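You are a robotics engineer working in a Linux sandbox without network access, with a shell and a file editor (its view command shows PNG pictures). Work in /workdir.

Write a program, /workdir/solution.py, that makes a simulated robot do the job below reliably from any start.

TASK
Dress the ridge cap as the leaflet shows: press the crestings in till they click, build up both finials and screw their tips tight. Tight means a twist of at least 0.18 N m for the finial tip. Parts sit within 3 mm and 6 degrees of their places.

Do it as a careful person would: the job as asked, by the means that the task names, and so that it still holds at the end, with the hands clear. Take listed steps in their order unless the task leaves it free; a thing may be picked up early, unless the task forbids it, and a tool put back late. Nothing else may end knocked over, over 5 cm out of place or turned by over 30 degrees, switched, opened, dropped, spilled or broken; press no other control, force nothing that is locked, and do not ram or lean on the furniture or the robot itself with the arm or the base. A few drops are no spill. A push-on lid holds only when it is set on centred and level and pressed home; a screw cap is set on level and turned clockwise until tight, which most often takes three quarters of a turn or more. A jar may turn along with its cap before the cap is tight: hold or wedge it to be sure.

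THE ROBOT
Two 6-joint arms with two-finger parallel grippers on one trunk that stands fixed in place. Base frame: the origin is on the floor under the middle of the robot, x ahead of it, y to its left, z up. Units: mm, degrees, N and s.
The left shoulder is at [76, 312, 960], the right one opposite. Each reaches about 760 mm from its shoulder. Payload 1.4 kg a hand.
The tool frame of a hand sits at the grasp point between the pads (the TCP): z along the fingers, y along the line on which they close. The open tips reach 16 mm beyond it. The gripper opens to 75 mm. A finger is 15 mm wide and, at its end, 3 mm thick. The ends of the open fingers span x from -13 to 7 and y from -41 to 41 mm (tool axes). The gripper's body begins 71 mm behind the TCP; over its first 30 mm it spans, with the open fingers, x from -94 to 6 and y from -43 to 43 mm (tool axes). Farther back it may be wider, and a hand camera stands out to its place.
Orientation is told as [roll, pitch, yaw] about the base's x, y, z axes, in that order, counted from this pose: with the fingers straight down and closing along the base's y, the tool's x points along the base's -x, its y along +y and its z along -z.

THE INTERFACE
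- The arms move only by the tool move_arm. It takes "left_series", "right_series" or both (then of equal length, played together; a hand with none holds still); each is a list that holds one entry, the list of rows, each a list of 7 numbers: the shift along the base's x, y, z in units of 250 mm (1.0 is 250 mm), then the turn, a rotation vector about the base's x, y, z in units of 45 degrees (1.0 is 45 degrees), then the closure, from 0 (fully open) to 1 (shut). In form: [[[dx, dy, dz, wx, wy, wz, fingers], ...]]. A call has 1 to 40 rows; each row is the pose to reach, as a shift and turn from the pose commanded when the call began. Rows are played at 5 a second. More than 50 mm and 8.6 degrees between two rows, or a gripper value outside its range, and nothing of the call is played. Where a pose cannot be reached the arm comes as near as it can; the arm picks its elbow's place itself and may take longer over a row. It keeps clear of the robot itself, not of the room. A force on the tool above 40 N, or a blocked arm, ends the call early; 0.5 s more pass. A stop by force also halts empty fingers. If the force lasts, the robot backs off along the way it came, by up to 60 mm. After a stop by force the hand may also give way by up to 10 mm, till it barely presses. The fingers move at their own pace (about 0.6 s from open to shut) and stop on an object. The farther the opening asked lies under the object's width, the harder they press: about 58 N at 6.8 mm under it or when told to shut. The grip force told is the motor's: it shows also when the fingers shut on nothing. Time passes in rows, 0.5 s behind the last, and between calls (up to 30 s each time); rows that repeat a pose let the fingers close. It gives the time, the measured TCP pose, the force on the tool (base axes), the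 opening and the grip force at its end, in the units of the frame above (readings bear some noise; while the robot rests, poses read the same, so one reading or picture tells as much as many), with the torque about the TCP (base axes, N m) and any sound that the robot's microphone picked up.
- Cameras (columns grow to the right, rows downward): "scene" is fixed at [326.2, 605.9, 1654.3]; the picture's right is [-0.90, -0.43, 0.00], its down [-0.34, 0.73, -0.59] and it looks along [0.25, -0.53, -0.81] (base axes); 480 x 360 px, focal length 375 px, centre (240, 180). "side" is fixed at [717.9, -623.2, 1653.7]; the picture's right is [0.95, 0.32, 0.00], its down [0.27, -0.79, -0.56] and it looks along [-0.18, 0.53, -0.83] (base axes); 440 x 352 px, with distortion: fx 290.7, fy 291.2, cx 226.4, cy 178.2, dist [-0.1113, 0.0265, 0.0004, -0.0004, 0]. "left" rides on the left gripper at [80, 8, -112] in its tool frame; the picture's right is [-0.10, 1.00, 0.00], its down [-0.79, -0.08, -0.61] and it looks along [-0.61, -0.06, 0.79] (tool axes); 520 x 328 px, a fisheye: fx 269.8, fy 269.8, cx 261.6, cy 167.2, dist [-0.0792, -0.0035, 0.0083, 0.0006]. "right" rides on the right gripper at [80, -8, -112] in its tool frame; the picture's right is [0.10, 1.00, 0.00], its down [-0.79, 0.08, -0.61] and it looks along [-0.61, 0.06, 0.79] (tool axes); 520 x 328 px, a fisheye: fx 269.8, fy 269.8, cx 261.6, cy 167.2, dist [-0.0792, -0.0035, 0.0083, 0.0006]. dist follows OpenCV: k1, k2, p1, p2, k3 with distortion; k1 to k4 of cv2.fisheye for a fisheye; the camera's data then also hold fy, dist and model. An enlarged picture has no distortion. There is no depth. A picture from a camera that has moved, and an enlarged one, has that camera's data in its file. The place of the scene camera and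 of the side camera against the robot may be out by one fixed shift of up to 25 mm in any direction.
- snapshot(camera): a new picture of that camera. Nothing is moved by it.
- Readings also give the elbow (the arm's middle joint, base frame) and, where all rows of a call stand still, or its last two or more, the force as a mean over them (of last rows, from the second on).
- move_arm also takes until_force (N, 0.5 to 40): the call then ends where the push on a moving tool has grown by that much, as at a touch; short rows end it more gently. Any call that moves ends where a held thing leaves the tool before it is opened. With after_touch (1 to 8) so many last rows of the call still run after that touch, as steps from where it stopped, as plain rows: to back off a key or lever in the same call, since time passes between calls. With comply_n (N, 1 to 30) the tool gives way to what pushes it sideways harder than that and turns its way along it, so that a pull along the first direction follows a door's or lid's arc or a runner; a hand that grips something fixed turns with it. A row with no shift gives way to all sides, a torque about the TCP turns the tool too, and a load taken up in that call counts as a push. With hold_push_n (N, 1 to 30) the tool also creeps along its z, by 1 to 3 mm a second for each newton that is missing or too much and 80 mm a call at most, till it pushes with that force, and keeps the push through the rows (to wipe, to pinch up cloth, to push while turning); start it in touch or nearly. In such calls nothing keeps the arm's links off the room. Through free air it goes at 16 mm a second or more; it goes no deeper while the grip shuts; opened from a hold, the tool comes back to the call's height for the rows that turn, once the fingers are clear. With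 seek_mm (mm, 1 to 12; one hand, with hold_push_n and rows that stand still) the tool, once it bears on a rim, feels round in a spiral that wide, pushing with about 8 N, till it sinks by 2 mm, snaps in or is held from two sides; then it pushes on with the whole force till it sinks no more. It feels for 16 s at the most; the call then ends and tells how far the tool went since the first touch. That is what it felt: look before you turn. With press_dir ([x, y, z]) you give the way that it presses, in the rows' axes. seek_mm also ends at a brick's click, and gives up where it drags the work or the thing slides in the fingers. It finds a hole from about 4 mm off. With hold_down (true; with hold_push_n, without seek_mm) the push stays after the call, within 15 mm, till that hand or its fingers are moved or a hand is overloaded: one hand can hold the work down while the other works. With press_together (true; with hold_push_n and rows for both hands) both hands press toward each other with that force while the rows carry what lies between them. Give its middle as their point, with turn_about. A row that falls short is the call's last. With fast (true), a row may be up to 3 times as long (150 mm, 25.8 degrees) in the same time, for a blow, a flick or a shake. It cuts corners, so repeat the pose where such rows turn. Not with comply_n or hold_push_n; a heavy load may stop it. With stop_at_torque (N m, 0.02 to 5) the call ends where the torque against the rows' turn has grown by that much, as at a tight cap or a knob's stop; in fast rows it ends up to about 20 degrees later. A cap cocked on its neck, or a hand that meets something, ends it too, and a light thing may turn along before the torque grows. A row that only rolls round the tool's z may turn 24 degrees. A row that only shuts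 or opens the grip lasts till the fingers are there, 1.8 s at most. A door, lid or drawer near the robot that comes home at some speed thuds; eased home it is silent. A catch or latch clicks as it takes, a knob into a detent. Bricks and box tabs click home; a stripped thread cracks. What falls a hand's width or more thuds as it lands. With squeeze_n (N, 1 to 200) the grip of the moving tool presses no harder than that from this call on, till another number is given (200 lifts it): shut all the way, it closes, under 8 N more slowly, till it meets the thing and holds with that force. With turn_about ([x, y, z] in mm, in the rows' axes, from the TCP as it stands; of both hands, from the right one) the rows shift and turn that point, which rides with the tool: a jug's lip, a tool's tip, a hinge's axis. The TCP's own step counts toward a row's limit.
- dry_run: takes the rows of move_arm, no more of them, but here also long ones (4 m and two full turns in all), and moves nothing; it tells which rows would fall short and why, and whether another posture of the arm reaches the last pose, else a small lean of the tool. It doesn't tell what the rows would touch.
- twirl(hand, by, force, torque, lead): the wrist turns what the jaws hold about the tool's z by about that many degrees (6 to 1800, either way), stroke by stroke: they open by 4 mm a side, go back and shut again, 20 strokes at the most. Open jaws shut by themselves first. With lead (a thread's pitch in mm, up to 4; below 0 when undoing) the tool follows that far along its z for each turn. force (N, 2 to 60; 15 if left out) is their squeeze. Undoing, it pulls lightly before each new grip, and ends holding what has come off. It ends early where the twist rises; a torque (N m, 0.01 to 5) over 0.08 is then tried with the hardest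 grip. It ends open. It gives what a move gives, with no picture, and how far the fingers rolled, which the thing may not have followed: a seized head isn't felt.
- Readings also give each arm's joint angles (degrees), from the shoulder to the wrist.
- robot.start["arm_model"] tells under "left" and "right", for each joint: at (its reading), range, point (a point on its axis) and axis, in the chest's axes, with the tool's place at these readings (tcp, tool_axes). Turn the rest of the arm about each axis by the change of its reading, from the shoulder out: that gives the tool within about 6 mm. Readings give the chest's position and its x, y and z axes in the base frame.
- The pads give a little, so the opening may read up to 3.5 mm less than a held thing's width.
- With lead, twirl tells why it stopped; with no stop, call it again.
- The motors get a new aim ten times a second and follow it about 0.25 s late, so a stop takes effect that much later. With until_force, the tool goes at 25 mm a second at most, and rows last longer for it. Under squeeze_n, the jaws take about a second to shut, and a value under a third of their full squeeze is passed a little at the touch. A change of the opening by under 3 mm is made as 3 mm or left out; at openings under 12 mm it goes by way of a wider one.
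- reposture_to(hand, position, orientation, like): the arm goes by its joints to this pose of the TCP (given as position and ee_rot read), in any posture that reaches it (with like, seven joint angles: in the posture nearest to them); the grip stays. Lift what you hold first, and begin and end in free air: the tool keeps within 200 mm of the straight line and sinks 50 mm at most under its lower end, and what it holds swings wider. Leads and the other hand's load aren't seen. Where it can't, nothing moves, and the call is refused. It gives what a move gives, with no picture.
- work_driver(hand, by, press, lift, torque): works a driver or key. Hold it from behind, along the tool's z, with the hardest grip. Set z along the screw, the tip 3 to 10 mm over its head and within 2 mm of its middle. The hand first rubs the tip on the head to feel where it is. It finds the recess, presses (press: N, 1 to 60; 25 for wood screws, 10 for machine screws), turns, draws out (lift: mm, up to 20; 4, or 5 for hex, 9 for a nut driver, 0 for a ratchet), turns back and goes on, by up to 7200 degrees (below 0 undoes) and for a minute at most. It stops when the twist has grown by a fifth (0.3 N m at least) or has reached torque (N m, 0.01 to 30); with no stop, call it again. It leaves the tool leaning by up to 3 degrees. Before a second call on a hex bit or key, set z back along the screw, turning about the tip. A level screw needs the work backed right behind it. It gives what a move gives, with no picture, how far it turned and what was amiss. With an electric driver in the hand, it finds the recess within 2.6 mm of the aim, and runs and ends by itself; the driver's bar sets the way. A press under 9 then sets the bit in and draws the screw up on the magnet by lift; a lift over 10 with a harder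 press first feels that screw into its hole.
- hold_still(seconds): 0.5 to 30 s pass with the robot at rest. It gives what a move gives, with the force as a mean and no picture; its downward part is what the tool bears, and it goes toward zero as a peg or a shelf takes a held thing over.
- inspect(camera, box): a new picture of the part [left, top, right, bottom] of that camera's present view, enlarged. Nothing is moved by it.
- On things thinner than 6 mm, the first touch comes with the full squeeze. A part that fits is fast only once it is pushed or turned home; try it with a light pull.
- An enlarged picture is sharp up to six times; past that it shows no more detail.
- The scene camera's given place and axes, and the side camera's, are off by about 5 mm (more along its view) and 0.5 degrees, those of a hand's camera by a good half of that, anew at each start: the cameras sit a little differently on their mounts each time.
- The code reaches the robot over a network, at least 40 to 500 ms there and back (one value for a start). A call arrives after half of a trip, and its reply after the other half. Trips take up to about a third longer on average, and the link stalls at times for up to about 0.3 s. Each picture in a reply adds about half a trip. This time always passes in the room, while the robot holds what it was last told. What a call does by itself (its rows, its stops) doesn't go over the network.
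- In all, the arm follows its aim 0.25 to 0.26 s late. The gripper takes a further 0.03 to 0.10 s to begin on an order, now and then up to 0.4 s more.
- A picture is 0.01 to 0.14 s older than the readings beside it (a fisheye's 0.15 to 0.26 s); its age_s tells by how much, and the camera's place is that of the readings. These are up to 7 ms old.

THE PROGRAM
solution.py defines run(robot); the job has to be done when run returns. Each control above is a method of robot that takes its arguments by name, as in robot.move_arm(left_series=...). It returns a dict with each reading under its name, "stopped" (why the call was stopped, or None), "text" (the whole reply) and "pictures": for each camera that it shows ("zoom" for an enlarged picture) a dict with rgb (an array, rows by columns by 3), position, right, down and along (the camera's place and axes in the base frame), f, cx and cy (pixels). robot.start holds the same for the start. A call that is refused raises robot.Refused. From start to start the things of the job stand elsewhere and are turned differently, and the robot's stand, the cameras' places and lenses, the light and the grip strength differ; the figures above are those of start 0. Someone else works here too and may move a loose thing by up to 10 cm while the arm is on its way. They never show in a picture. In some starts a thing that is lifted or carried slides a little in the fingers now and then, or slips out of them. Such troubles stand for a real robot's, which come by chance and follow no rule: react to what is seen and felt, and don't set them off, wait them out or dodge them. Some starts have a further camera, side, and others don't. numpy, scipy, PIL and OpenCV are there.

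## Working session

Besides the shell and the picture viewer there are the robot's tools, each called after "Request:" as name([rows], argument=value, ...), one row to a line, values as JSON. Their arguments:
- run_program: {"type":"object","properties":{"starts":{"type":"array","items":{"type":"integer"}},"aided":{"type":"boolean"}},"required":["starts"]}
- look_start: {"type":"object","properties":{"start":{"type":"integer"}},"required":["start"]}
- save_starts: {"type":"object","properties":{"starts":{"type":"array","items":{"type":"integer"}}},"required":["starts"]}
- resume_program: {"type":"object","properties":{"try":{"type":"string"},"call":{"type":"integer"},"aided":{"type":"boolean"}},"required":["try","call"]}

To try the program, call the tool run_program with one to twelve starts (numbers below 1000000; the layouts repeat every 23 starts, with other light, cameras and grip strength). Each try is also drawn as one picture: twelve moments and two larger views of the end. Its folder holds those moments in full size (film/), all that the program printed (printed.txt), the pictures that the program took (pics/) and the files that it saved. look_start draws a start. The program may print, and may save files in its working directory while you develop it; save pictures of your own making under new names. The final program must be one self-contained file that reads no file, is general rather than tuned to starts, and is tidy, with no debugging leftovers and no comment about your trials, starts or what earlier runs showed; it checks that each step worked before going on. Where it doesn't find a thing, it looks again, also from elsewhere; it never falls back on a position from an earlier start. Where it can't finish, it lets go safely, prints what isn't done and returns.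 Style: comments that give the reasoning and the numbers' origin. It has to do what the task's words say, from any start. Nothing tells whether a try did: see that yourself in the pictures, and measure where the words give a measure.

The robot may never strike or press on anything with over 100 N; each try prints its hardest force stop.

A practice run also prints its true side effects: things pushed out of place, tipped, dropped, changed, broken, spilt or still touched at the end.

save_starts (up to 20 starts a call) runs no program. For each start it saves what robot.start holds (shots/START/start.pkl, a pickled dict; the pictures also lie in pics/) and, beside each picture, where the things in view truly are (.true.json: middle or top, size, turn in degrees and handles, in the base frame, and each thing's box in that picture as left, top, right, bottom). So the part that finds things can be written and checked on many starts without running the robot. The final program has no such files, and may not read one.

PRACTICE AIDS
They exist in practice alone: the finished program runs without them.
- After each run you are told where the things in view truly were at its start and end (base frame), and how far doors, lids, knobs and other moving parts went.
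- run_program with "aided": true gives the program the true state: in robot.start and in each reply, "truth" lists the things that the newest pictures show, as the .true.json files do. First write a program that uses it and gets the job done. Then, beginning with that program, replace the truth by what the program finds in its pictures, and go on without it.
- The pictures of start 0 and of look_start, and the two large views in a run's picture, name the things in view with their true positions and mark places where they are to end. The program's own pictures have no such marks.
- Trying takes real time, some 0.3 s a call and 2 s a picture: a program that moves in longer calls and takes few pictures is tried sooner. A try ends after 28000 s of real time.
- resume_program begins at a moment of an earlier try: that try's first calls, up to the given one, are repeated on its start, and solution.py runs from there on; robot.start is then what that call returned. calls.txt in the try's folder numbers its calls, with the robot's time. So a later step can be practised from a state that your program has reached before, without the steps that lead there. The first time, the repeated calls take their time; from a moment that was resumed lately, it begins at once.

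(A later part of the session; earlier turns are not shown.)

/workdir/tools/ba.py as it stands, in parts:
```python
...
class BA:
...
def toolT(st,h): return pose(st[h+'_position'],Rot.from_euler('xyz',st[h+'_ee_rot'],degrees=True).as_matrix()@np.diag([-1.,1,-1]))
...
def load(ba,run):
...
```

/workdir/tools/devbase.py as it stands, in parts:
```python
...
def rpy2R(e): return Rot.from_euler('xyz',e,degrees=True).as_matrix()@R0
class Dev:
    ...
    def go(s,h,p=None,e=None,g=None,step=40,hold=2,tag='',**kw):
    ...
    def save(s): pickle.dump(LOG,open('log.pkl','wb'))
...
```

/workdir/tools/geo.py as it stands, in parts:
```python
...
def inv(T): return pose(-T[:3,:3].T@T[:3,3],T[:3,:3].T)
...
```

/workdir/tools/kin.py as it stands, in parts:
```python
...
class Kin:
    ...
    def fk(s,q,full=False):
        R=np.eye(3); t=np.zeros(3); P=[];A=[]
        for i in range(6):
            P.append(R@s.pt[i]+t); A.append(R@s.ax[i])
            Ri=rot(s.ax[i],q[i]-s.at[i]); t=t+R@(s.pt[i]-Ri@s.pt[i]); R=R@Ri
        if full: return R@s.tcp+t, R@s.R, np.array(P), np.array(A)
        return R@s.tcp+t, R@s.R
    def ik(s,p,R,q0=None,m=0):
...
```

Request:
run_program(starts=[0,5], aided=true)

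```text
start 0: the program crashed; ended at 37 s after 36 calls; force stops 0; side effects: none; picture: runs/006_start0/film.png
truly, at the start (base frame, mm): end hood middle [773.0, 346.0, 767.0], turned 68.0 degrees; weather washer middle [454.0, 254.0, 744.0], turned 76.0 degrees; finial pedestal middle [571.0, 234.0, 758.0], turned 84.0 degrees; finial globe middle [560.0, 321.0, 762.0], turned 56.0 degrees; finial collar middle [453.0, 318.0, 746.0], turned 77.0 degrees; end hood middle [676.0, -370.0, 767.0], turned -94.0 degrees; weather washer middle [650.0, -468.0, 744.0], turned -98.0 degrees; finial pedestal middle [459.0, -441.0, 758.0], turned -117.0 degrees; finial globe middle [574.0, -339.0, 762.0], turned -76.0 degrees; finial collar middle [494.0, -323.0, 746.0], turned -77.0 degrees; lily cresting middle [527.0, 68.0, 793.0], turned -97.0 degrees; clover cresting middle [518.0, -4.0, 783.0], turned -97.0 degrees; ring cresting middle [536.0, 139.0, 774.0], turned -97.0 degrees; finial tip middle [538.0, 441.0, 779.0], turned -117.0 degrees; lily cresting middle [514.0, -238.0, 793.0], turned -99.0 degrees; clover cresting middle [537.0, -96.0, 783.0], turned -99.0 degrees
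truly, at the end (base frame, mm): end hood middle [773.0, 346.0, 767.0], turned 68.0 degrees; weather washer middle [454.0, 254.0, 744.0], turned 76.0 degrees; finial pedestal middle [571.0, 234.0, 758.0], turned 84.0 degrees; finial globe middle [560.0, 321.0, 762.0], turned 56.0 degrees; finial collar middle [453.0, 318.0, 746.0], turned 77.0 degrees; end hood middle [676.0, -370.0, 767.0], turned -94.0 degrees; weather washer middle [650.0, -468.0, 744.0], turned -98.0 degrees; finial pedestal middle [459.0, -441.0, 758.0], turned -117.0 degrees; finial globe middle [574.0, -339.0, 762.0], turned -76.0 degrees; finial collar middle [494.0, -323.0, 746.0], turned -77.0 degrees; lily cresting middle [527.0, 68.0, 793.0], turned -97.0 degrees; clover cresting middle [518.0, -4.0, 783.0], turned -97.0 degrees; ring cresting middle [536.0, 139.0, 774.0], turned -97.0 degrees; finial tip middle [538.0, 441.0, 779.0], turned -117.0 degrees; lily cresting middle [514.0, -238.0, 793.0], turned -99.0 degrees; clover cresting middle [537.0, -96.0, 783.0], turned -99.0 degrees
 F  0.5 -0.6 -0.9 | -0.91 -0.01 -0.10 -1.82 -2.03 -1.88 F -1.2  0.2 -0.7
 -5.0 t=23.7 | -0.98  0.14 -0.58 -1.66 -2.07 -2.13 F  1.3 -1.1 -0.8 | -0.92 -0.01 -0.10 -1.92 -2.11 -1.94 F -0.5  0.5 -0.8
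 -4.0 t=24.6 | -0.92  0.13 -0.47 -1.84 -2.01 -2.12 F  0.6  0.4 -1.5 | -0.84 -0.01 -0.11 -1.92 -1.96 -1.84 F  0.0  0.1 -1.3
 -3.0 t=25.6 | -0.79  0.07 -0.52 -1.62 -1.92 -2.03 F  1.0  0.0 -0.1 | -0.65 -0.03 -0.05 -1.95 -1.89 -1.79 F  0.0 -0.2  0.8
 -2.0 t=26.5 | -0.65  0.14 -0.49 -1.72 -1.92 -1.89 F  1.6 -0.6 -0.9 | -0.57  0.02 -0.15 -1.81 -1.52 -1.75 F -0.6  0.1 -1.2
 -1.0 t=27.4 | -0.47  0.13 -0.47 -1.63 -1.19 -1.39 F  0.5  0.6 -1.2 | -0.57  0.04 -0.18 -1.80 -1.36 -1.64 F -0.3  0.1 -0.2
  0.0 t=28.3 | -0.36  0.17 -0.40 -1.27 -0.88 -0.84 F  0.3  0.9  0.2 | -0.50  0.06 -0.20 -0.98 -0.97 -1.05 F -0.7 -0.7  0.1
  1.0 t=29.2 | -0.14  0.18 -0.18 -1.15 -0.60 -0.47 F  0.6  1.4  0.3 | -0.25  0.07 -0.10 -0.48 -0.37 -0.56 F  0.1  0.1  0.4
  2.0 t=30.1 |  0.15  0.16 -0.12 -0.30  0.37  0.02 F  0.5  1.3  0.8 |  0.03  0.10 -0.12 -0.07  0.25 -0.04 F -0.3 -0.4  1.8
  3.0 t=31.0 |  0.21  0.21 -0.08  0.42  0.68  0.60 F  1.2 -0.3  0.5 |  0.26  0.08 -0.09  0.53  0.55  0.64 F -0.3 -1.4  0.7
  3.3 t=31.9 |  0.34  0.25  0.28  0.64  0.67  0.83 F  0.4  0.0  0.9 |  0.32  0.09 -0.04  0.79  0.95  0.81 F -0.3 -0.5  1.2
  3.6 t=32.9 |  0.42  0.25  0.37  0.52  1.03  0.93 F -0.3  0.1  0.7 |  0.44  0.12 -0.02  0.84  1.14  0.88 F  0.1 -0.9  0.3
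  3.9 t=33.9 |  0.57  0.21  0.42  0.65  1.19  1.17 F -0.5 -0.5  0.8 |  0.52  0.13  0.04  0.98  1.38  1.29 F  0.7 -1.0  0.1
  4.2 t=34.8 |  0.56  0.24  0.63  0.93  1.17  1.36 F  0.2  0.6 -0.1 |  0.57  0.14  0.41  1.10  1.42  1.30 F  0.7 -0.7  1.4
  4.2 t=35.7 |  0.57  0.26  0.55  1.09  1.15  1.39 F  0.9  0.0  0.2 |  0.56  0.11  0.52  1.01  1.33  1.23 F  0.6 -0.4  1.4
  4.2 t=36.6 |  0.63  0.27  0.59  1.08  1.30  1.43 F -0.4  0.0  0.9 |  0.58  0.15  0.44  1.15  1.34  1.25 F  0.8 -0.1  0.1
Traceback (most recent call last):
  File "solution.py", line 88, in run
    r=robot.move_arm(**a); d.rec('s',r)
Refused: row 1 steps farther than a row can; nothing moved

start 5: the program crashed; ended at 46 s after 36 calls; force stops 0; side effects: none; picture: runs/006_start5/film.png
truly, at the start (base frame, mm): end hood middle [683.0, 263.0, 767.0], turned 93.0 degrees; weather washer middle [479.0, 234.0, 744.0], turned 87.0 degrees; finial pedestal middle [559.0, 288.0, 758.0], turned 71.0 degrees; finial globe middle [584.0, 368.0, 762.0], turned 89.0 degrees; finial collar middle [449.0, 294.0, 746.0], turned 90.0 degrees; end hood middle [695.0, -418.0, 767.0], turned -95.0 degrees; weather washer middle [453.0, -474.0, 744.0], turned -98.0 degrees; finial pedestal middle [503.0, -408.0, 758.0], turned -110.0 degrees; finial globe middle [553.0, -320.0, 762.0], turned -89.0 degrees; finial collar middle [445.0, -329.0, 746.0], turned -96.0 degrees; lily cresting middle [515.0, 79.0, 793.0], turned -109.0 degrees; clover cresting middle [492.0, 10.0, 783.0], turned -109.0 degrees; ring cresting middle [539.0, 147.0, 774.0], turned -109.0 degrees; finial tip middle [437.0, 400.0, 779.0], turned -92.0 degrees; lily cresting middle [457.0, -245.0, 793.0], turned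 -92.0 degrees; clover cresting middle [461.0, -101.0, 783.0], turned -92.0 degrees
truly, at the end (base frame, mm): end hood middle [683.0, 263.0, 767.0], turned 93.0 degrees; weather washer middle [479.0, 234.0, 744.0], turned 87.0 degrees; finial pedestal middle [559.0, 288.0, 758.0], turned 71.0 degrees; finial globe middle [584.0, 368.0, 762.0], turned 89.0 degrees; finial collar middle [449.0, 294.0, 746.0], turned 90.0 degrees; end hood middle [695.0, -418.0, 767.0], turned -95.0 degrees; weather washer middle [453.0, -474.0, 744.0], turned -98.0 degrees; finial pedestal middle [503.0, -408.0, 758.0], turned -110.0 degrees; finial globe middle [553.0, -320.0, 762.0], turned -89.0 degrees; finial collar middle [445.0, -329.0, 746.0], turned -96.0 degrees; lily cresting middle [515.0, 79.0, 793.0], turned -109.0 degrees; clover cresting middle [492.0, 10.0, 783.0], turned -109.0 degrees; ring cresting middle [539.0, 147.0, 774.0], turned -109.0 degrees; finial tip middle [437.0, 400.0, 779.0], turned -92.0 degrees; lily cresting middle [457.0, -245.0, 793.0], turned -92.0 degrees; clover cresting middle [461.0, -101.0, 783.0], turned -92.0 degrees
 F -0.4 -0.9 -2.0 | -0.89  0.06 -0.60 -1.39 -1.89 -1.93 F  0.3  0.9 -1.1
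 -5.0 t=29.1 | -0.99 -0.02 -0.25 -1.96 -2.29 -2.11 F  0.3  0.8 -1.0 | -0.95  0.07 -0.59 -1.61 -2.12 -2.01 F -0.3  0.0 -1.2
 -4.0 t=30.2 | -0.87 -0.04 -0.27 -1.93 -2.37 -2.10 F  0.9  0.5 -1.2 | -0.87  0.07 -0.59 -1.62 -1.87 -1.91 F  0.6  0.6 -0.4
 -3.0 t=31.3 | -0.72 -0.01 -0.27 -1.91 -2.05 -2.01 F -0.4 -0.4 -1.2 | -0.71  0.05 -0.66 -1.43 -1.82 -1.88 F  0.7 -1.3 -0.1
 -2.0 t=32.6 | -0.75 -0.01 -0.25 -1.94 -2.02 -1.86 F  0.4  0.4 -0.7 | -0.60  0.04 -0.62 -1.46 -1.54 -1.82 F  0.1 -0.6 -0.5
 -1.0 t=33.9 | -0.57  0.10 -0.29 -1.47 -1.22 -1.38 F  1.1  1.6  0.1 | -0.61  0.01 -0.53 -1.51 -1.54 -1.50 F  1.1 -0.7  0.2
  0.0 t=35.0 | -0.48  0.10 -0.28 -1.31 -0.83 -1.07 F  0.7  0.3  0.2 | -0.45  0.07 -0.65 -0.94 -0.62 -1.02 F  1.4 -0.2  0.4
  1.0 t=36.1 | -0.23  0.04 -0.23 -0.93 -0.47 -0.51 F  1.7 -0.3  0.1 | -0.19  0.01 -0.42 -0.50 -0.11 -0.53 F  1.3 -0.6  0.3
  2.0 t=37.4 | -0.15  0.12 -0.16 -0.31 -0.22  0.00 F  0.7  0.6  0.4 | -0.05  0.09 -0.28 -0.00  0.35  0.02 F  0.9 -0.3  1.1
  3.0 t=38.5 |  0.23  0.11  0.25  0.25  0.46  0.39 F  0.4  0.0 -0.2 |  0.19  0.11 -0.09  0.41  0.68  0.65 F  1.1 -0.2  1.2
  3.3 t=39.7 |  0.31  0.12  0.46  0.31  0.84  0.63 F  0.4  0.6  0.6 |  0.21  0.07  0.46  0.49  0.67  0.69 F  0.8 -1.0  0.8
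  3.6 t=40.9 |  0.44  0.16  0.37  1.15  1.13  1.14 F -0.5  1.2  0.1 |  0.31  0.09  0.49  0.77  1.14  0.77 F -0.2 -0.1  0.8
  3.9 t=42.0 |  0.45  0.15  0.47  1.27  1.12  1.13 F  0.3  0.8  0.3 |  0.38  0.13  0.47  0.94  1.25  0.94 F -0.6 -1.0  0.5
  4.2 t=43.1 |  0.50  0.14  0.54  1.33  1.16  1.13 F  0.4  0.1 -0.3 |  0.40  0.18  0.41  1.06  1.24  1.02 F -0.4 -0.1  0.3
  4.2 t=44.2 |  0.52  0.15  0.58  1.28  1.17  1.15 F  1.0  1.3  1.5 |  0.44  0.17  0.46  1.02  1.35  1.10 F  0.2 -0.6  0.5
  4.2 t=45.4 |  0.52  0.16  0.54  1.41  1.15  1.17 F  0.9  0.3  1.1 |  0.44  0.15  0.48  1.03  1.27  1.04 F -0.8 -0.1  0.1
Traceback (most recent call last):
  File "solution.py", line 88, in run
    r=robot.move_arm(**a); d.rec('s',r)
Refused: row 1 steps farther than a row can; nothing moved
```

```bash
cd /workdir; for r in $(ls -d runs/* | tail -2); do tail -n +3 $r/printed.txt; done
```

```text
  1.0 t=7.1 |  0.10 -0.67  0.15  0.94 -0.53 -0.36 F -1.2  0.9  1.5 | -0.39 -0.83  1.49  0.93 -0.34 -0.53 F -3.0 -1.2 -1.1
  2.0 t=8.0 |  0.17 -0.51  0.20  0.92 -0.06  0.25 F -1.1  0.7  0.7 | -0.06 -0.74  1.52  0.82  0.11  0.02 F -1.9 -0.8 -0.1
  3.0 t=8.9 |  0.26 -0.32  0.17  1.05  0.33  0.48 F -0.3  0.3  0.7 |  0.35 -0.54  1.52  0.85  0.77  0.46 F -2.6 -0.9 -0.5
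  4.0 t=9.8 |  0.47 -0.08  0.21  0.98  0.91  1.13 F -0.1  1.6  0.8 |  0.51 -0.40  1.45  0.99  1.25  0.98 F -1.7 -0.3  0.5
  5.0 t=10.7 |  0.76 -0.00  0.32  1.55  1.44  1.43 F  0.5  0.4  0.4 |  0.75 -0.19  1.54  1.12  1.66  1.34 F -1.8 -1.9 -0.1
  6.0 t=11.6 |  0.99  0.32  0.78  1.82  1.94  2.08 F  0.5  1.4  0.5 |  0.99  0.18  1.51  2.12  2.21  2.08 F -1.6 -0.8  0.2
  5.0 t=12.6 |  1.06  0.30  0.84  2.04  2.10  2.07 F  0.5  0.4  1.5 |  0.98  0.16  1.54  2.11  2.20  2.07 F -0.8  0.0  0.0
  4.0 t=13.5 |  0.97  0.28  0.81  2.06  2.03  2.01 F  1.2  1.0  0.7 |  0.94  0.16  1.51  2.13  2.09  1.98 F -2.0 -1.0 -0.7
  3.0 t=14.4 |  0.70  0.28  0.81  2.03  1.90  1.90 F -0.5 -0.8  0.1 |  0.92  0.13  1.53  2.04  2.08  1.96 F -1.6  0.1 -1.0
  2.0 t=15.3 |  0.70  0.25  0.73  2.17  1.58  1.91 F -0.3 -0.2 -0.2 |  0.62  0.13  1.52  2.02  1.60  1.90 F -0.7  0.6  0.1
  1.0 t=16.3 |  0.64  0.27  0.70  1.79  1.19  1.52 F -0.7 -0.2 -0.1 |  0.63  0.14  1.43  1.80  1.63  1.57 F -1.9  0.2 -0.5
  0.0 t=17.2 |  0.53  0.24  0.71  1.34  1.03  0.92 F -0.8 -0.3 -0.4 |  0.48  0.11  1.47  1.06  0.82  0.94 F -1.1 -0.6 -0.9
 -1.0 t=18.2 |  0.27  0.25  0.60  0.38  0.42  0.45 F  0.0 -0.8  0.5 |  0.31  0.13  1.08  0.51  0.40  0.25 F -1.3  0.0 -1.0
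 -2.0 t=19.1 |  0.06  0.24  0.61  0.17 -0.07 -0.19 F -1.0 -0.1 -1.6 |  0.05  0.06  0.80  0.34 -0.13 -0.10 F -0.6  1.0 -0.2
 -3.0 t=20.1 | -0.27  0.16  0.43 -0.51 -0.68 -0.65 F  0.5 -1.0 -0.7 | -0.04  0.06  0.64 -0.22 -0.38 -0.53 F -1.2  0.4 -0.9
 -4.0 t=21.0 | -0.41  0.16  0.18 -0.94 -1.04 -1.05 F -0.4 -1.4 -1.9 | -0.39  0.02  0.49 -0.83 -1.07 -1.03 F -0.3  0.0 -1.3
 -5.0 t=21.9 | -0.75  0.16 -0.39 -1.07 -1.56 -1.62 F  0.4  0.2 -0.5 | -0.61  0.04  0.18 -1.36 -1.52 -1.55 F  1.0  0.2 -1.2
 -6.0 t=22.8 | -0.96  0.18 -0.47 -1.59 -1.99 -2.08 F  0.5 -0.6 -0.9 | -0.91 -0.01 -0.10 -1.82 -2.03 -1.88 F -1.2  0.2 -0.7
 -5.0 t=23.7 | -0.98  0.14 -0.58 -1.66 -2.07 -2.13 F  1.3 -1.1 -0.8 | -0.92 -0.01 -0.10 -1.92 -2.11 -1.94 F -0.5  0.5 -0.8
 -4.0 t=24.6 | -0.92  0.13 -0.47 -1.84 -2.01 -2.12 F  0.6  0.4 -1.5 | -0.84 -0.01 -0.11 -1.92 -1.96 -1.84 F  0.0  0.1 -1.3
 -3.0 t=25.6 | -0.79  0.07 -0.52 -1.62 -1.92 -2.03 F  1.0  0.0 -0.1 | -0.65 -0.03 -0.05 -1.95 -1.89 -1.79 F  0.0 -0.2  0.8
 -2.0 t=26.5 | -0.65  0.14 -0.49 -1.72 -1.92 -1.89 F  1.6 -0.6 -0.9 | -0.57  0.02 -0.15 -1.81 -1.52 -1.75 F -0.6  0.1 -1.2
 -1.0 t=27.4 | -0.47  0.13 -0.47 -1.63 -1.19 -1.39 F  0.5  0.6 -1.2 | -0.57  0.04 -0.18 -1.80 -1.36 -1.64 F -0.3  0.1 -0.2
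  0.0 t=28.3 | -0.36  0.17 -0.40 -1.27 -0.88 -0.84 F  0.3  0.9  0.2 | -0.50  0.06 -0.20 -0.98 -0.97 -1.05 F -0.7 -0.7  0.1
  1.0 t=29.2 | -0.14  0.18 -0.18 -1.15 -0.60 -0.47 F  0.6  1.4  0.3 | -0.25  0.07 -0.10 -0.48 -0.37 -0.56 F  0.1  0.1  0.4
  2.0 t=30.1 |  0.15  0.16 -0.12 -0.30  0.37  0.02 F  0.5  1.3  0.8 |  0.03  0.10 -0.12 -0.07  0.25 -0.04 F -0.3 -0.4  1.8
  3.0 t=31.0 |  0.21  0.21 -0.08  0.42  0.68  0.60 F  1.2 -0.3  0.5 |  0.26  0.08 -0.09  0.53  0.55  0.64 F -0.3 -1.4  0.7
  3.3 t=31.9 |  0.34  0.25  0.28  0.64  0.67  0.83 F  0.4  0.0  0.9 |  0.32  0.09 -0.04  0.79  0.95  0.81 F -0.3 -0.5  1.2
  3.6 t=32.9 |  0.42  0.25  0.37  0.52  1.03  0.93 F -0.3  0.1  0.7 |  0.44  0.12 -0.02  0.84  1.14  0.88 F  0.1 -0.9  0.3
  3.9 t=33.9 |  0.57  0.21  0.42  0.65  1.19  1.17 F -0.5 -0.5  0.8 |  0.52  0.13  0.04  0.98  1.38  1.29 F  0.7 -1.0  0.1
  4.2 t=34.8 |  0.56  0.24  0.63  0.93  1.17  1.36 F  0.2  0.6 -0.1 |  0.57  0.14  0.41  1.10  1.42  1.30 F  0.7 -0.7  1.4
  4.2 t=35.7 |  0.57  0.26  0.55  1.09  1.15  1.39 F  0.9  0.0  0.2 |  0.56  0.11  0.52  1.01  1.33  1.23 F  0.6 -0.4  1.4
  4.2 t=36.6 |  0.63  0.27  0.59  1.08  1.30  1.43 F -0.4  0.0  0.9 |  0.58  0.15  0.44  1.15  1.34  1.25 F  0.8 -0.1  0.1
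Traceback (most recent call last):
  File "solution.py", line 88, in run
    r=robot.move_arm(**a); d.rec('s',r)
Refused: row 1 steps farther than a row can; nothing moved
  1.0 t=7.7 | -0.17 -1.06 -0.06  1.12 -0.60 -0.56 F -0.4  0.6  0.6 | -0.20 -0.71  0.53  1.27 -0.38 -0.43 F -1.2 -0.2  0.0
  2.0 t=8.8 | -0.03 -0.66 -0.08  1.19  0.18  0.15 F -0.4  1.4  0.2 | -0.11 -0.66  0.53  1.34  0.09 -0.08 F -1.4  0.2  0.0
  3.0 t=10.0 |  0.03 -0.58  0.14  1.23  0.32  0.44 F  0.8  0.4  0.4 |  0.21 -0.51  0.54  1.29  0.66  0.41 F -1.1  0.1 -0.5
  4.0 t=11.2 |  0.36 -0.30  0.52  1.12  0.98  0.83 F  0.4  0.1  1.5 |  0.28 -0.30  0.53  1.40  0.87  0.89 F -1.4 -1.2 -0.4
  5.0 t=12.4 |  0.71  0.16  0.47  1.35  1.50  1.37 F  0.4  0.8  1.5 |  0.65 -0.15  0.62  1.39  1.51  1.24 F -0.9 -0.3  0.3
  6.0 t=13.6 |  0.86  0.29  0.67  2.16  1.87  1.87 F  0.7  0.2  0.9 |  0.87  0.18  0.62  2.09  2.01  1.81 F -0.6 -0.1  1.1
  5.0 t=14.8 |  0.86  0.32  0.68  2.24  1.95  1.91 F  0.0  0.5  0.4 |  0.90  0.19  0.59  2.33  2.24  2.09 F -0.6 -0.2  0.5
  4.0 t=16.0 |  0.76  0.32  0.71  2.19  1.87  1.84 F -0.7  0.4  0.2 |  0.82  0.18  0.60  2.31  2.08  2.04 F  0.4  0.2  1.4
  3.0 t=17.1 |  0.71  0.29  0.69  2.22  1.83  1.80 F -0.7  0.4  0.6 |  0.74  0.15  0.74  2.10  2.02  1.98 F -0.3  1.5  1.0
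  2.0 t=18.2 |  0.59  0.38  0.59  2.00  1.68  1.67 F -1.6 -0.1  0.7 |  0.63  0.20  0.59  2.10  2.02  1.97 F -0.4 -0.3 -0.3
  1.0 t=19.4 |  0.45  0.28  0.67  1.73  1.35  1.39 F -1.6  0.1 -0.7 |  0.55  0.15  0.68  1.71  1.23  1.40 F -0.2 -0.3 -0.9
  0.0 t=20.6 |  0.44  0.26  0.61  1.27  0.80  0.77 F -0.8 -0.1 -1.0 |  0.53  0.19  0.62  1.12  0.81  0.87 F -0.4  0.5  0.2
 -1.0 t=21.9 |  0.07  0.20  0.59  0.84 -0.19  0.31 F -1.2 -0.7 -0.6 |  0.30  0.12  0.59  0.90  0.38  0.30 F -2.1  0.8 -0.9
 -2.0 t=23.0 | -0.04  0.22  0.51  0.55 -0.40 -0.19 F -1.7  0.4 -0.7 |  0.07  0.15  0.54  0.21  0.13 -0.22 F -0.4  0.1 -1.5
 -3.0 t=24.4 | -0.42  0.21  0.44 -0.66 -1.30 -0.76 F -0.2 -1.1 -1.2 | -0.22  0.15 -0.07  0.11 -0.66 -0.53 F -2.3  0.7 -1.1
 -4.0 t=25.6 | -0.45  0.15 -0.08 -0.60 -1.22 -0.95 F -0.3 -0.3 -1.2 | -0.39  0.11 -0.02 -0.52 -0.94 -1.09 F -0.8 -0.1 -1.4
 -5.0 t=26.7 | -0.73  0.10 -0.12 -1.18 -1.62 -1.70 F -0.5 -0.4 -1.2 | -0.55  0.10 -0.10 -1.23 -1.24 -1.63 F -0.4  1.0 -0.9
 -6.0 t=28.0 | -1.02  0.02 -0.27 -1.79 -2.42 -2.15 F -0.4 -0.9 -2.0 | -0.89  0.06 -0.60 -1.39 -1.89 -1.93 F  0.3  0.9 -1.1
 -5.0 t=29.1 | -0.99 -0.02 -0.25 -1.96 -2.29 -2.11 F  0.3  0.8 -1.0 | -0.95  0.07 -0.59 -1.61 -2.12 -2.01 F -0.3  0.0 -1.2
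 -4.0 t=30.2 | -0.87 -0.04 -0.27 -1.93 -2.37 -2.10 F  0.9  0.5 -1.2 | -0.87  0.07 -0.59 -1.62 -1.87 -1.91 F  0.6  0.6 -0.4
 -3.0 t=31.3 | -0.72 -0.01 -0.27 -1.91 -2.05 -2.01 F -0.4 -0.4 -1.2 | -0.71  0.05 -0.66 -1.43 -1.82 -1.88 F  0.7 -1.3 -0.1
 -2.0 t=32.6 | -0.75 -0.01 -0.25 -1.94 -2.02 -1.86 F  0.4  0.4 -0.7 | -0.60  0.04 -0.62 -1.46 -1.54 -1.82 F  0.1 -0.6 -0.5
 -1.0 t=33.9 | -0.57  0.10 -0.29 -1.47 -1.22 -1.38 F  1.1  1.6  0.1 | -0.61  0.01 -0.53 -1.51 -1.54 -1.50 F  1.1 -0.7  0.2
  0.0 t=35.0 | -0.48  0.10 -0.28 -1.31 -0.83 -1.07 F  0.7  0.3  0.2 | -0.45  0.07 -0.65 -0.94 -0.62 -1.02 F  1.4 -0.2  0.4
  1.0 t=36.1 | -0.23  0.04 -0.23 -0.93 -0.47 -0.51 F  1.7 -0.3  0.1 | -0.19  0.01 -0.42 -0.50 -0.11 -0.53 F  1.3 -0.6  0.3
  2.0 t=37.4 | -0.15  0.12 -0.16 -0.31 -0.22  0.00 F  0.7  0.6  0.4 | -0.05  0.09 -0.28 -0.00  0.35  0.02 F  0.9 -0.3  1.1
  3.0 t=38.5 |  0.23  0.11  0.25  0.25  0.46  0.39 F  0.4  0.0 -0.2 |  0.19  0.11 -0.09  0.41  0.68  0.65 F  1.1 -0.2  1.2
  3.3 t=39.7 |  0.31  0.12  0.46  0.31  0.84  0.63 F  0.4  0.6  0.6 |  0.21  0.07  0.46  0.49  0.67  0.69 F  0.8 -1.0  0.8
  3.6 t=40.9 |  0.44  0.16  0.37  1.15  1.13  1.14 F -0.5  1.2  0.1 |  0.31  0.09  0.49  0.77  1.14  0.77 F -0.2 -0.1  0.8
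  3.9 t=42.0 |  0.45  0.15  0.47  1.27  1.12  1.13 F  0.3  0.8  0.3 |  0.38  0.13  0.47  0.94  1.25  0.94 F -0.6 -1.0  0.5
  4.2 t=43.1 |  0.50  0.14  0.54  1.33  1.16  1.13 F  0.4  0.1 -0.3 |  0.40  0.18  0.41  1.06  1.24  1.02 F -0.4 -0.1  0.3
  4.2 t=44.2 |  0.52  0.15  0.58  1.28  1.17  1.15 F  1.0  1.3  1.5 |  0.44  0.17  0.46  1.02  1.35  1.10 F  0.2 -0.6  0.5
  4.2 t=45.4 |  0.52  0.16  0.54  1.41  1.15  1.17 F  0.9  0.3  1.1 |  0.44  0.15  0.48  1.03  1.27  1.04 F -0.8 -0.1  0.1
Traceback (most recent call last):
  File "solution.py", line 88, in run
    r=robot.move_arm(**a); d.rec('s',r)
Refused: row 1 steps farther than a row can; nothing moved
```

```bash
cd /workdir; cat > /tmp/a.py <<'EOF'
import sys; sys.path.insert(0,'tools')
from ba import *; from kin import Kin,J
np.set_printoptions(precision=2,suppress=True,linewidth=200)
P,objs,D,o0,osig=pickle.load(open('v/ba3.pkl','rb'))
ba=BA(P); L=load(ba,'runs/004_start0'); load(ba,'runs/005_start0')
for h in('right','left'):
    K=Kin(L[0],h); A=[];Y=[]
    hv=[v for v in ba.views if v.cam==h and not v.zoom and v.state['t']>0 and v.state[v.cam+'_position'][2]<990 and v.name[:6]!='005.30']
    for f in hv:
        T=toolT(f.state,h); E=inv(D[f.grp])@T; q=np.array(f.state[h+'_joint angles'])[J]
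        p,R,Pj,Ax=K.fk(q,True); Jm=np.vstack([np.cross(Ax,p-Pj).T*np.pi/180,Ax.T])
        com=[(Pj[1]+Pj[2])/2,(Pj[2]+Pj[3])/2,Pj[3],Pj[4],Pj[5]+R[:,2]*40]; m=[1.4,1.0,.45,.4,.9]
        tau=np.array([sum(m[k]*np.cross(com[k]-Pj[j],[0,0,-9.81e-3])@Ax[j] for k in range(max(j-1,0),5)) for j in range(6)])
        M=np.zeros((6,6)); M[:3,:3]=R; M[3:,3:]=R
        A.append(np.hstack([Jm,Jm*tau,M])); Y.append(np.r_[E[:3,3]-T[:3,3],Rot.from_matrix(E[:3,:3]@T[:3,:3].T).as_rotvec(degrees=True)])
    A=np.array(A);Y=np.array(Y); w=1/np.array([1,1,1,.2,.2,.2]); pr=np.r_[[2]*6,0.01,.2,.2,.5,.5,.5,3,3,3,.5,.5,.5]
    Aw=(A*w[None,:,None]).reshape(-1,18); x=np.linalg.solve(Aw.T@Aw+np.diag(1/pr**2),Aw.T@(Y*w).ravel())
    print(h,x.reshape(3,6),tau,Y-A@x,sep='\n')
EOF
python3 /tmp/a.py
cat > tools/e1.py <<'EOF'
def run(robot):
    d=Dev(robot); h='right'; K=Kin(robot.start,h)
    d.go(h,[640,-560,900],[0,-45,-20],g=1)
    d.go(h,[600,-560,790],[0,-45,-20],g=1)
    def show(r):
        q,e=K.ik(np.array(r[h+'_position']),rpy2R(r[h+'_ee_rot']),np.array(r[h+'_joint angles'])[J]); qc,e=K.ik(d.cmd[h][0],d.cmd[h][1],q)
        p,R,P,A=K.fk(q,True); tau=np.cross(A,p-P)@np.array(r.get(h+'_mean force',r[h+'_contact_force']))/1000+A@np.array(r[h+'_ft_torque'])
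        print('    dq',(qc-q).round(2),'tau',tau.round(2))
    for z in (770,760,750,740,730,720,700,680,660,640,680,720,760,790):
        show(d.go(h,[600,-560,z],step=10,hold=4))
    r=robot.move_arm(right_series=[[[0,0,-k*5/250,0,0,0,1] for k in range(1,20)]],until_force=5); print(r['text'])
    r=robot.move_arm(right_series=[[[0,0,0,0,0,0,1]]*4]); print(r[h+'_position'],r[h+'_contact_force'])
    r=robot.move_arm(right_series=[[[0,0,0,0,0,0,1]]*20],hold_push_n=20,press_dir=[0,0,-1]); print(r['text'])
    r=robot.move_arm(right_series=[[[0,0,0,0,0,0,1]]*4]); print(r[h+'_position'],r[h+'_contact_force'])
    r=robot.move_arm(right_series=[[[0,0,.16,0,0,0,1]]*4]); print(r[h+'_position'],r[h+'_ee_rot'],r[h+'_contact_force'])
    d.save()
EOF
cat tools/devbase.py tools/kin.py tools/e1.py > solution.py
```

```text
right
[[-0.47 -0.24 -0.02  1.07 -1.37  1.65]
 [ 0.    0.01  0.04  0.26  0.44  0.  ]
 [-2.76 -3.98  6.42  0.13  0.09  0.19]]
[ 0.   11.07  6.34  1.23 -0.14 -0.  ]
[[-0.96 -1.26 -0.32  0.12 -0.26 -0.12]
 [ 0.65  0.66 -0.22  0.14 -0.05 -0.22]
 [ 0.24 -0.89  0.26  0.03  0.03 -0.03]
 [ 0.32  0.93 -0.17  0.05  0.05 -0.01]
 [ 0.44 -0.66  0.21 -0.   -0.04  0.2 ]
 [ 0.35  1.81  0.5  -0.02  0.21  0.08]
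 [-0.32 -2.03  0.85 -0.15  0.02 -0.11]
 [ 0.02  2.13 -0.2  -0.21 -0.15 -0.08]
 [ 0.59 -0.79  0.55  0.11  0.06  0.22]
 [-0.29 -0.52 -1.52 -0.05  0.13  0.14]]
left
[[ 0.2  -0.13 -0.06  3.5   0.45 -4.48]
 [ 0.    0.06 -0.16  0.36 -0.17 -0.  ]
 [-3.04 -1.38  8.62 -0.07 -0.54  0.31]]
[ 0.    7.65  4.06  1.34  0.14 -0.  ]
[[ 0.09  0.64  1.06 -0.08  0.17 -0.07]
 [-1.17 -2.23 -0.49 -0.04 -0.09  0.01]
 [ 0.82  0.63  0.92 -0.    0.01 -0.3 ]
 [ 2.19  2.04 -0.25 -0.12  0.09  0.03]
 [ 0.41 -1.57 -1.69  0.14 -0.25  0.3 ]]
```

Request:
run_program(starts=[0], aided=true)

```text
start 0: the program ran to its end; ended at 45 s after 21 calls; force stops 1, the hardest at 42 N; side effects: none; picture: runs/007_start0/film.png
truly, at the start (base frame, mm): end hood middle [773.0, 346.0, 767.0], turned 68.0 degrees; weather washer middle [454.0, 254.0, 744.0], turned 76.0 degrees; finial pedestal middle [571.0, 234.0, 758.0], turned 84.0 degrees; finial globe middle [560.0, 321.0, 762.0], turned 56.0 degrees; finial collar middle [453.0, 318.0, 746.0], turned 77.0 degrees; end hood middle [676.0, -370.0, 767.0], turned -94.0 degrees; weather washer middle [650.0, -468.0, 744.0], turned -98.0 degrees; finial pedestal middle [459.0, -441.0, 758.0], turned -117.0 degrees; finial globe middle [574.0, -339.0, 762.0], turned -76.0 degrees; finial collar middle [494.0, -323.0, 746.0], turned -77.0 degrees; lily cresting middle [527.0, 68.0, 793.0], turned -97.0 degrees; clover cresting middle [518.0, -4.0, 783.0], turned -97.0 degrees; ring cresting middle [536.0, 139.0, 774.0], turned -97.0 degrees; finial tip middle [538.0, 441.0, 779.0], turned -117.0 degrees; lily cresting middle [514.0, -238.0, 793.0], turned -99.0 degrees; clover cresting middle [537.0, -96.0, 783.0], turned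 -99.0 degrees
truly, at the end (base frame, mm): end hood middle [773.0, 346.0, 767.0], turned 68.0 degrees; weather washer middle [454.0, 254.0, 744.0], turned 76.0 degrees; finial pedestal middle [571.0, 234.0, 758.0], turned 84.0 degrees; finial globe middle [560.0, 321.0, 762.0], turned 56.0 degrees; finial collar middle [453.0, 318.0, 746.0], turned 77.0 degrees; end hood middle [676.0, -370.0, 767.0], turned -94.0 degrees; weather washer middle [650.0, -468.0, 744.0], turned -98.0 degrees; finial pedestal middle [459.0, -441.0, 758.0], turned -117.0 degrees; finial globe middle [574.0, -339.0, 762.0], turned -76.0 degrees; finial collar middle [494.0, -323.0, 746.0], turned -77.0 degrees; lily cresting middle [527.0, 68.0, 793.0], turned -97.0 degrees; clover cresting middle [518.0, -4.0, 783.0], turned -97.0 degrees; ring cresting middle [536.0, 139.0, 774.0], turned -97.0 degrees; finial tip middle [538.0, 441.0, 779.0], turned -117.0 degrees; lily cresting middle [514.0, -238.0, 793.0], turned -99.0 degrees; clover cresting middle [537.0, -96.0, 783.0], turned -99.0 degrees
 83.8, -4.3] t 26.9 stop None [] 1.4
    dq [ 0.08  6.69  1.94 -7.84  1.5  -0.42] tau [-0.2   0.14 -0.57 -0.48  0.05 -0.  ]
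 right cmd [ 600. -560.  760.]  -> [601.1, -556.6, 807.4] [2.1, -43.8, -20.8] F [-0.3, -0.3, -1.7] T [-0.01, -0.03, 0.01] w 0.0 0.0 q [-26.8, 54.4, 0.0, 73.2, 8.8, 83.8, -4.3] t 29.2 stop None [] 1.4
    dq [ 0.11  4.87  3.23 -9.42  1.52 -0.39] tau [ 0.14  0.75  0.53  0.21 -0.04  0.  ]
 right cmd [ 600. -560.  790.]  -> [603.6, -558.0, 838.6] [2.0, -44.1, -20.8] F [-0.5, -0.7, -0.9] T [0.01, -0.06, 0.0] w 0.0 0.0 q [-26.8, 52.1, 0.0, 70.3, 13.9, 83.8, -4.3] t 31.3 stop None [] 1.3
    dq [  0.1    3.61   5.63 -10.25   1.44  -0.42] tau [-0.05  0.63  0.37  0.09  0.    0.01]
t: 35.9
left_position: [251.0, 476.1, 965.3]
left_ee_rot: [0.3, 0.8, 0.9]
left_contact_force: [0.7, -0.6, 0.1]
left_ft_torque: [0.0, 0.02, 0.01]
left_grip_width: 74.9
left_grasp_force: 0.1
left_joint angles: [-36.6, 5.3, 0.0, 102.5, 72.7, 90.7, -35.7]
left_elbow: [96.0, 325.9, 1223.2]
right_position: [613.6, -562.8, 788.7]
right_ee_rot: [1.5, -47.3, -20.4]
right_contact_force: [0.1, 0.1, 2.3]
right_ft_torque: [0.03, 0.03, 0.01]
right_grip_width: 0.0
right_grasp_force: 0.0
right_joint angles: [-26.8, 57.8, 0.0, 73.6, 1.6, 83.8, -4.3]
right_elbow: [277.2, -410.2, 1101.1]
right joints allow a turn about the tool's z of: [120.0, -110.0]
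chest position: [-0.0, -0.2, 959.8]
chest axes: [[1.0, 0.0, 0.0], [0.0, 1.0, 0.0], [0.0, 0.0, 1.0]]
stops so far: 1, the hardest at 42 N
[614.0, -563.2, 788.6] [-0.3, -0.2, 1.8]
t: 42.1
left_position: [251.0, 476.1, 965.4]
left_ee_rot: [0.3, 0.8, 0.9]
left_contact_force: [-0.1, -0.3, 0.1]
left_mean force: [-0.04, 0.02, -0.01]
left_ft_torque: [0.0, 0.01, -0.01]
left_grip_width: 74.9
left_grasp_force: 0.1
left_joint angles: [-36.6, 5.3, 0.0, 102.5, 72.7, 90.7, -35.7]
left_elbow: [96.0, 325.9, 1223.2]
right_position: [613.2, -562.7, 756.0]
right_ee_rot: [1.6, -46.9, -20.4]
right_contact_force: [-20.3, 9.0, 20.9]
right_mean force: [-11.99, 5.12, 12.99]
right_ft_torque: [0.04, 0.16, -0.02]
right_grip_width: 0.0
right_grasp_force: 0.0
right_joint angles: [-26.8, 62.0, 0.0, 73.3, -1.8, 83.8, -4.4]
right_elbow: [285.9, -414.1, 1084.2]
right joints allow a turn about the tool's z of: [120.0, -110.0]
chest position: [-0.7, 0.3, 959.8]
chest axes: [[1.0, 0.0, 0.0008], [0.0, 1.0, -0.0005], [-0.0008, 0.0005, 1.0]]
stops so far: 1, the hardest at 42 N
[613.2, -562.7, 756.0] [-19.2, 8.3, 21.6]
[613.5, -562.4, 759.6] [1.7, -46.9, -20.4] [-2.2, 1.3, 7.8]
```

```bash
cd /workdir; for r in $(ls -d runs/* | tail -1); do grep -v '^left\|^chest' $r/printed.txt | head -32 | sed 's/q \[.*\] t / t /'; done
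```

```text
 right cmd [ 640. -560.  900.] [0, -45, -20] -> [633.1, -563.2, 901.5] [-0.3, -44.2, -19.3] F [-3.7, 1.2, -0.7] T [0.01, 0.02, 0.03] w 0.0 44.2  t 3.0 stop None [] 2.8
 right cmd [ 600. -560.  790.] [0, -45, -20] -> [599.4, -557.7, 775.7] [-0.1, -43.2, -20.2] F [3.4, -0.2, -1.1] T [0.03, 0.03, -0.03] w 0.0 44.7  t 4.7 stop None [] 1.1
 right cmd [ 600. -560.  770.]  -> [604.2, -560.3, 776.7] [-0.4, -45.1, -20.0] F [1.1, -0.4, 1.3] T [0.0, 0.05, 0.01] w 0.0 44.2  t 6.7 stop None [] 1.0
    dq [-0.3   0.06  1.55 -1.46 -0.6  -0.23] tau [ 0.01 -0.31 -0.45 -0.25  0.01 -0.02]
 right cmd [ 600. -560.  760.]  -> [607.6, -562.1, 778.9] [-0.6, -46.2, -19.9] F [0.1, 0.1, 1.0] T [0.02, 0.05, -0.02] w 0.0 44.6  t 8.4 stop None [] 1.2
    dq [-0.3   1.27  1.59 -1.61 -0.65 -0.25] tau [ 0.07 -0.64 -0.48 -0.19 -0.01  0.02]
 right cmd [ 600. -560.  750.]  -> [607.1, -562.2, 768.5] [-0.6, -46.2, -19.9] F [1.1, 0.2, 0.2] T [0.02, 0.04, -0.01] w 0.0 44.1  t 10.1 stop None [] 1.0
    dq [-0.27  1.4   1.26 -1.4  -0.62 -0.22] tau [ 0.06 -0.66 -0.52 -0.22 -0.02  0.01]
 right cmd [ 600. -560.  740.]  -> [607.4, -562.4, 759.9] [-0.6, -46.2, -20.0] F [0.7, 0.6, 1.1] T [0.02, 0.04, -0.02] w 0.0 44.6  t 11.8 stop None [] 1.0
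    dq [-0.28  1.59  1.25 -1.57 -0.7  -0.3 ] tau [ 0.09 -0.59 -0.31 -0.09 -0.02  0.03]
 right cmd [ 600. -560.  730.]  -> [607.5, -562.4, 758.6] [-0.5, -46.3, -20.0] F [-5.2, 3.2, 7.4] T [0.04, 0.08, -0.05] w 0.0 44.6  t 13.5 stop None [] 1.3
    dq [-0.25  2.84  0.93 -2.42 -0.57 -0.29] tau [-0.16 -2.59 -0.61  0.1   0.01  0.05]
 right cmd [ 600. -560.  720.]  -> [607.3, -562.5, 757.7] [-0.5, -46.3, -20.0] F [-8.7, 4.2, 11.0] T [0.05, 0.11, -0.01] w 0.0 44.3  t 15.2 stop None [] 1.2
    dq [-0.23  4.2   0.55 -3.4  -0.56 -0.27] tau [-0.15 -4.45 -0.83  0.32 -0.05  0.03]
 right cmd [ 600. -560.  700.]  -> [607.7, -561.7, 755.7] [0.3, -46.4, -20.1] F [-19.2, 9.2, 21.6] T [0.03, 0.14, -0.01] w 0.0 44.8  t 17.1 stop None [] 1.3
    dq [-0.09  6.94 -0.4  -5.16  0.28 -0.25] tau [-0.54 -8.14 -0.62  1.15 -0.09  0.05]
 right cmd [ 600. -560.  680.]  -> [611.5, -561.3, 760.3] [1.8, -46.5, -20.5] F [2.2, -0.6, -0.6] T [0.02, 0.02, 0.02] w 0.0 0.1  t 18.5 stop stopped in row 4 (right hand): the force on the tool passed its limit at 42 N (the readings are from after the stop); the commanded pose is now the measured one [] 0.9
    dq [ 0.09 10.   -0.3  -8.31  1.62 -0.39] tau [ -0.19 -12.02  -1.41   1.39  -0.47   0.14]
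 right cmd [ 600. -560.  660.]  -> [613.8, -563.0, 758.9] [1.5, -47.4, -20.4] F [-4.7, 1.9, 5.2] T [0.06, 0.07, 0.01] w 0.0 0.1  t 20.4 stop None [] 1.1
    dq [ 0.1  12.96 -2.24 -8.42  1.47 -0.4 ] tau [-0.26 -2.13 -0.47  0.11 -0.03  0.02]
 right cmd [ 600. -560.  640.]  -> [614.0, -563.0, 757.0] [1.5, -47.4, -20.4] F [-14.1, 5.9, 14.4] T [0.06, 0.14, 0.0] w 0.0 0.1  t 22.3 stop None [] 1.1
    dq [ 0.09 16.21 -4.39 -9.52  1.46 -0.4 ] tau [-0.31 -5.42 -0.41  0.79 -0.14  0.06]
 right cmd [ 600. -560.  680.]  -> [614.2, -562.8, 760.5] [1.5, -47.4, -20.4] F [1.2, -0.7, 3.3] T [0.02, 0.04, 0.0] w 0.0 0.0  t 24.6 stop None [] 1.5
    dq [ 0.06  9.75 -0.34 -7.1   1.44 -0.42] tau [-0.06 -2.22 -1.41 -0.57 -0.02  0.  ]
 right cmd [ 600. -560.  720.]  -> [609.0, -560.3, 781.3] [1.8, -45.9, -20.6] F [2.4, -2.4, -1.5] T [0.03, -0.06, 0.01] w 0.0 0.1  t 26.9 stop None [] 1.4
    dq [ 0.08  6.69  1.94 -7.84  1.5  -0.42] tau [-0.2   0.14 -0.57 -0.48  0.05 -0.  ]
 right cmd [ 600. -560.  760.]  -> [601.1, -556.6, 807.4] [2.1, -43.8, -20.8] F [-0.3, -0.3, -1.7] T [-0.01, -0.03, 0.01] w 0.0 0.0  t 29.2 stop None [] 1.4
    dq [ 0.11  4.87  3.23 -9.42  1.52 -0.39] tau [ 0.14  0.75  0.53  0.21 -0.04  0.  ]
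 right cmd [ 600. -560.  790.]  -> [603.6, -558.0, 838.6] [2.0, -44.1, -20.8] F [-0.5, -0.7, -0.9] T [0.01, -0.06, 0.0] w 0.0 0.0  t 31.3 stop None [] 1.3
    dq [  0.1    3.61   5.63 -10.25   1.44  -0.42] tau [-0.05  0.63  0.37  0.09  0.    0.01]
t: 35.9
right_position: [613.6, -562.8, 788.7]
```

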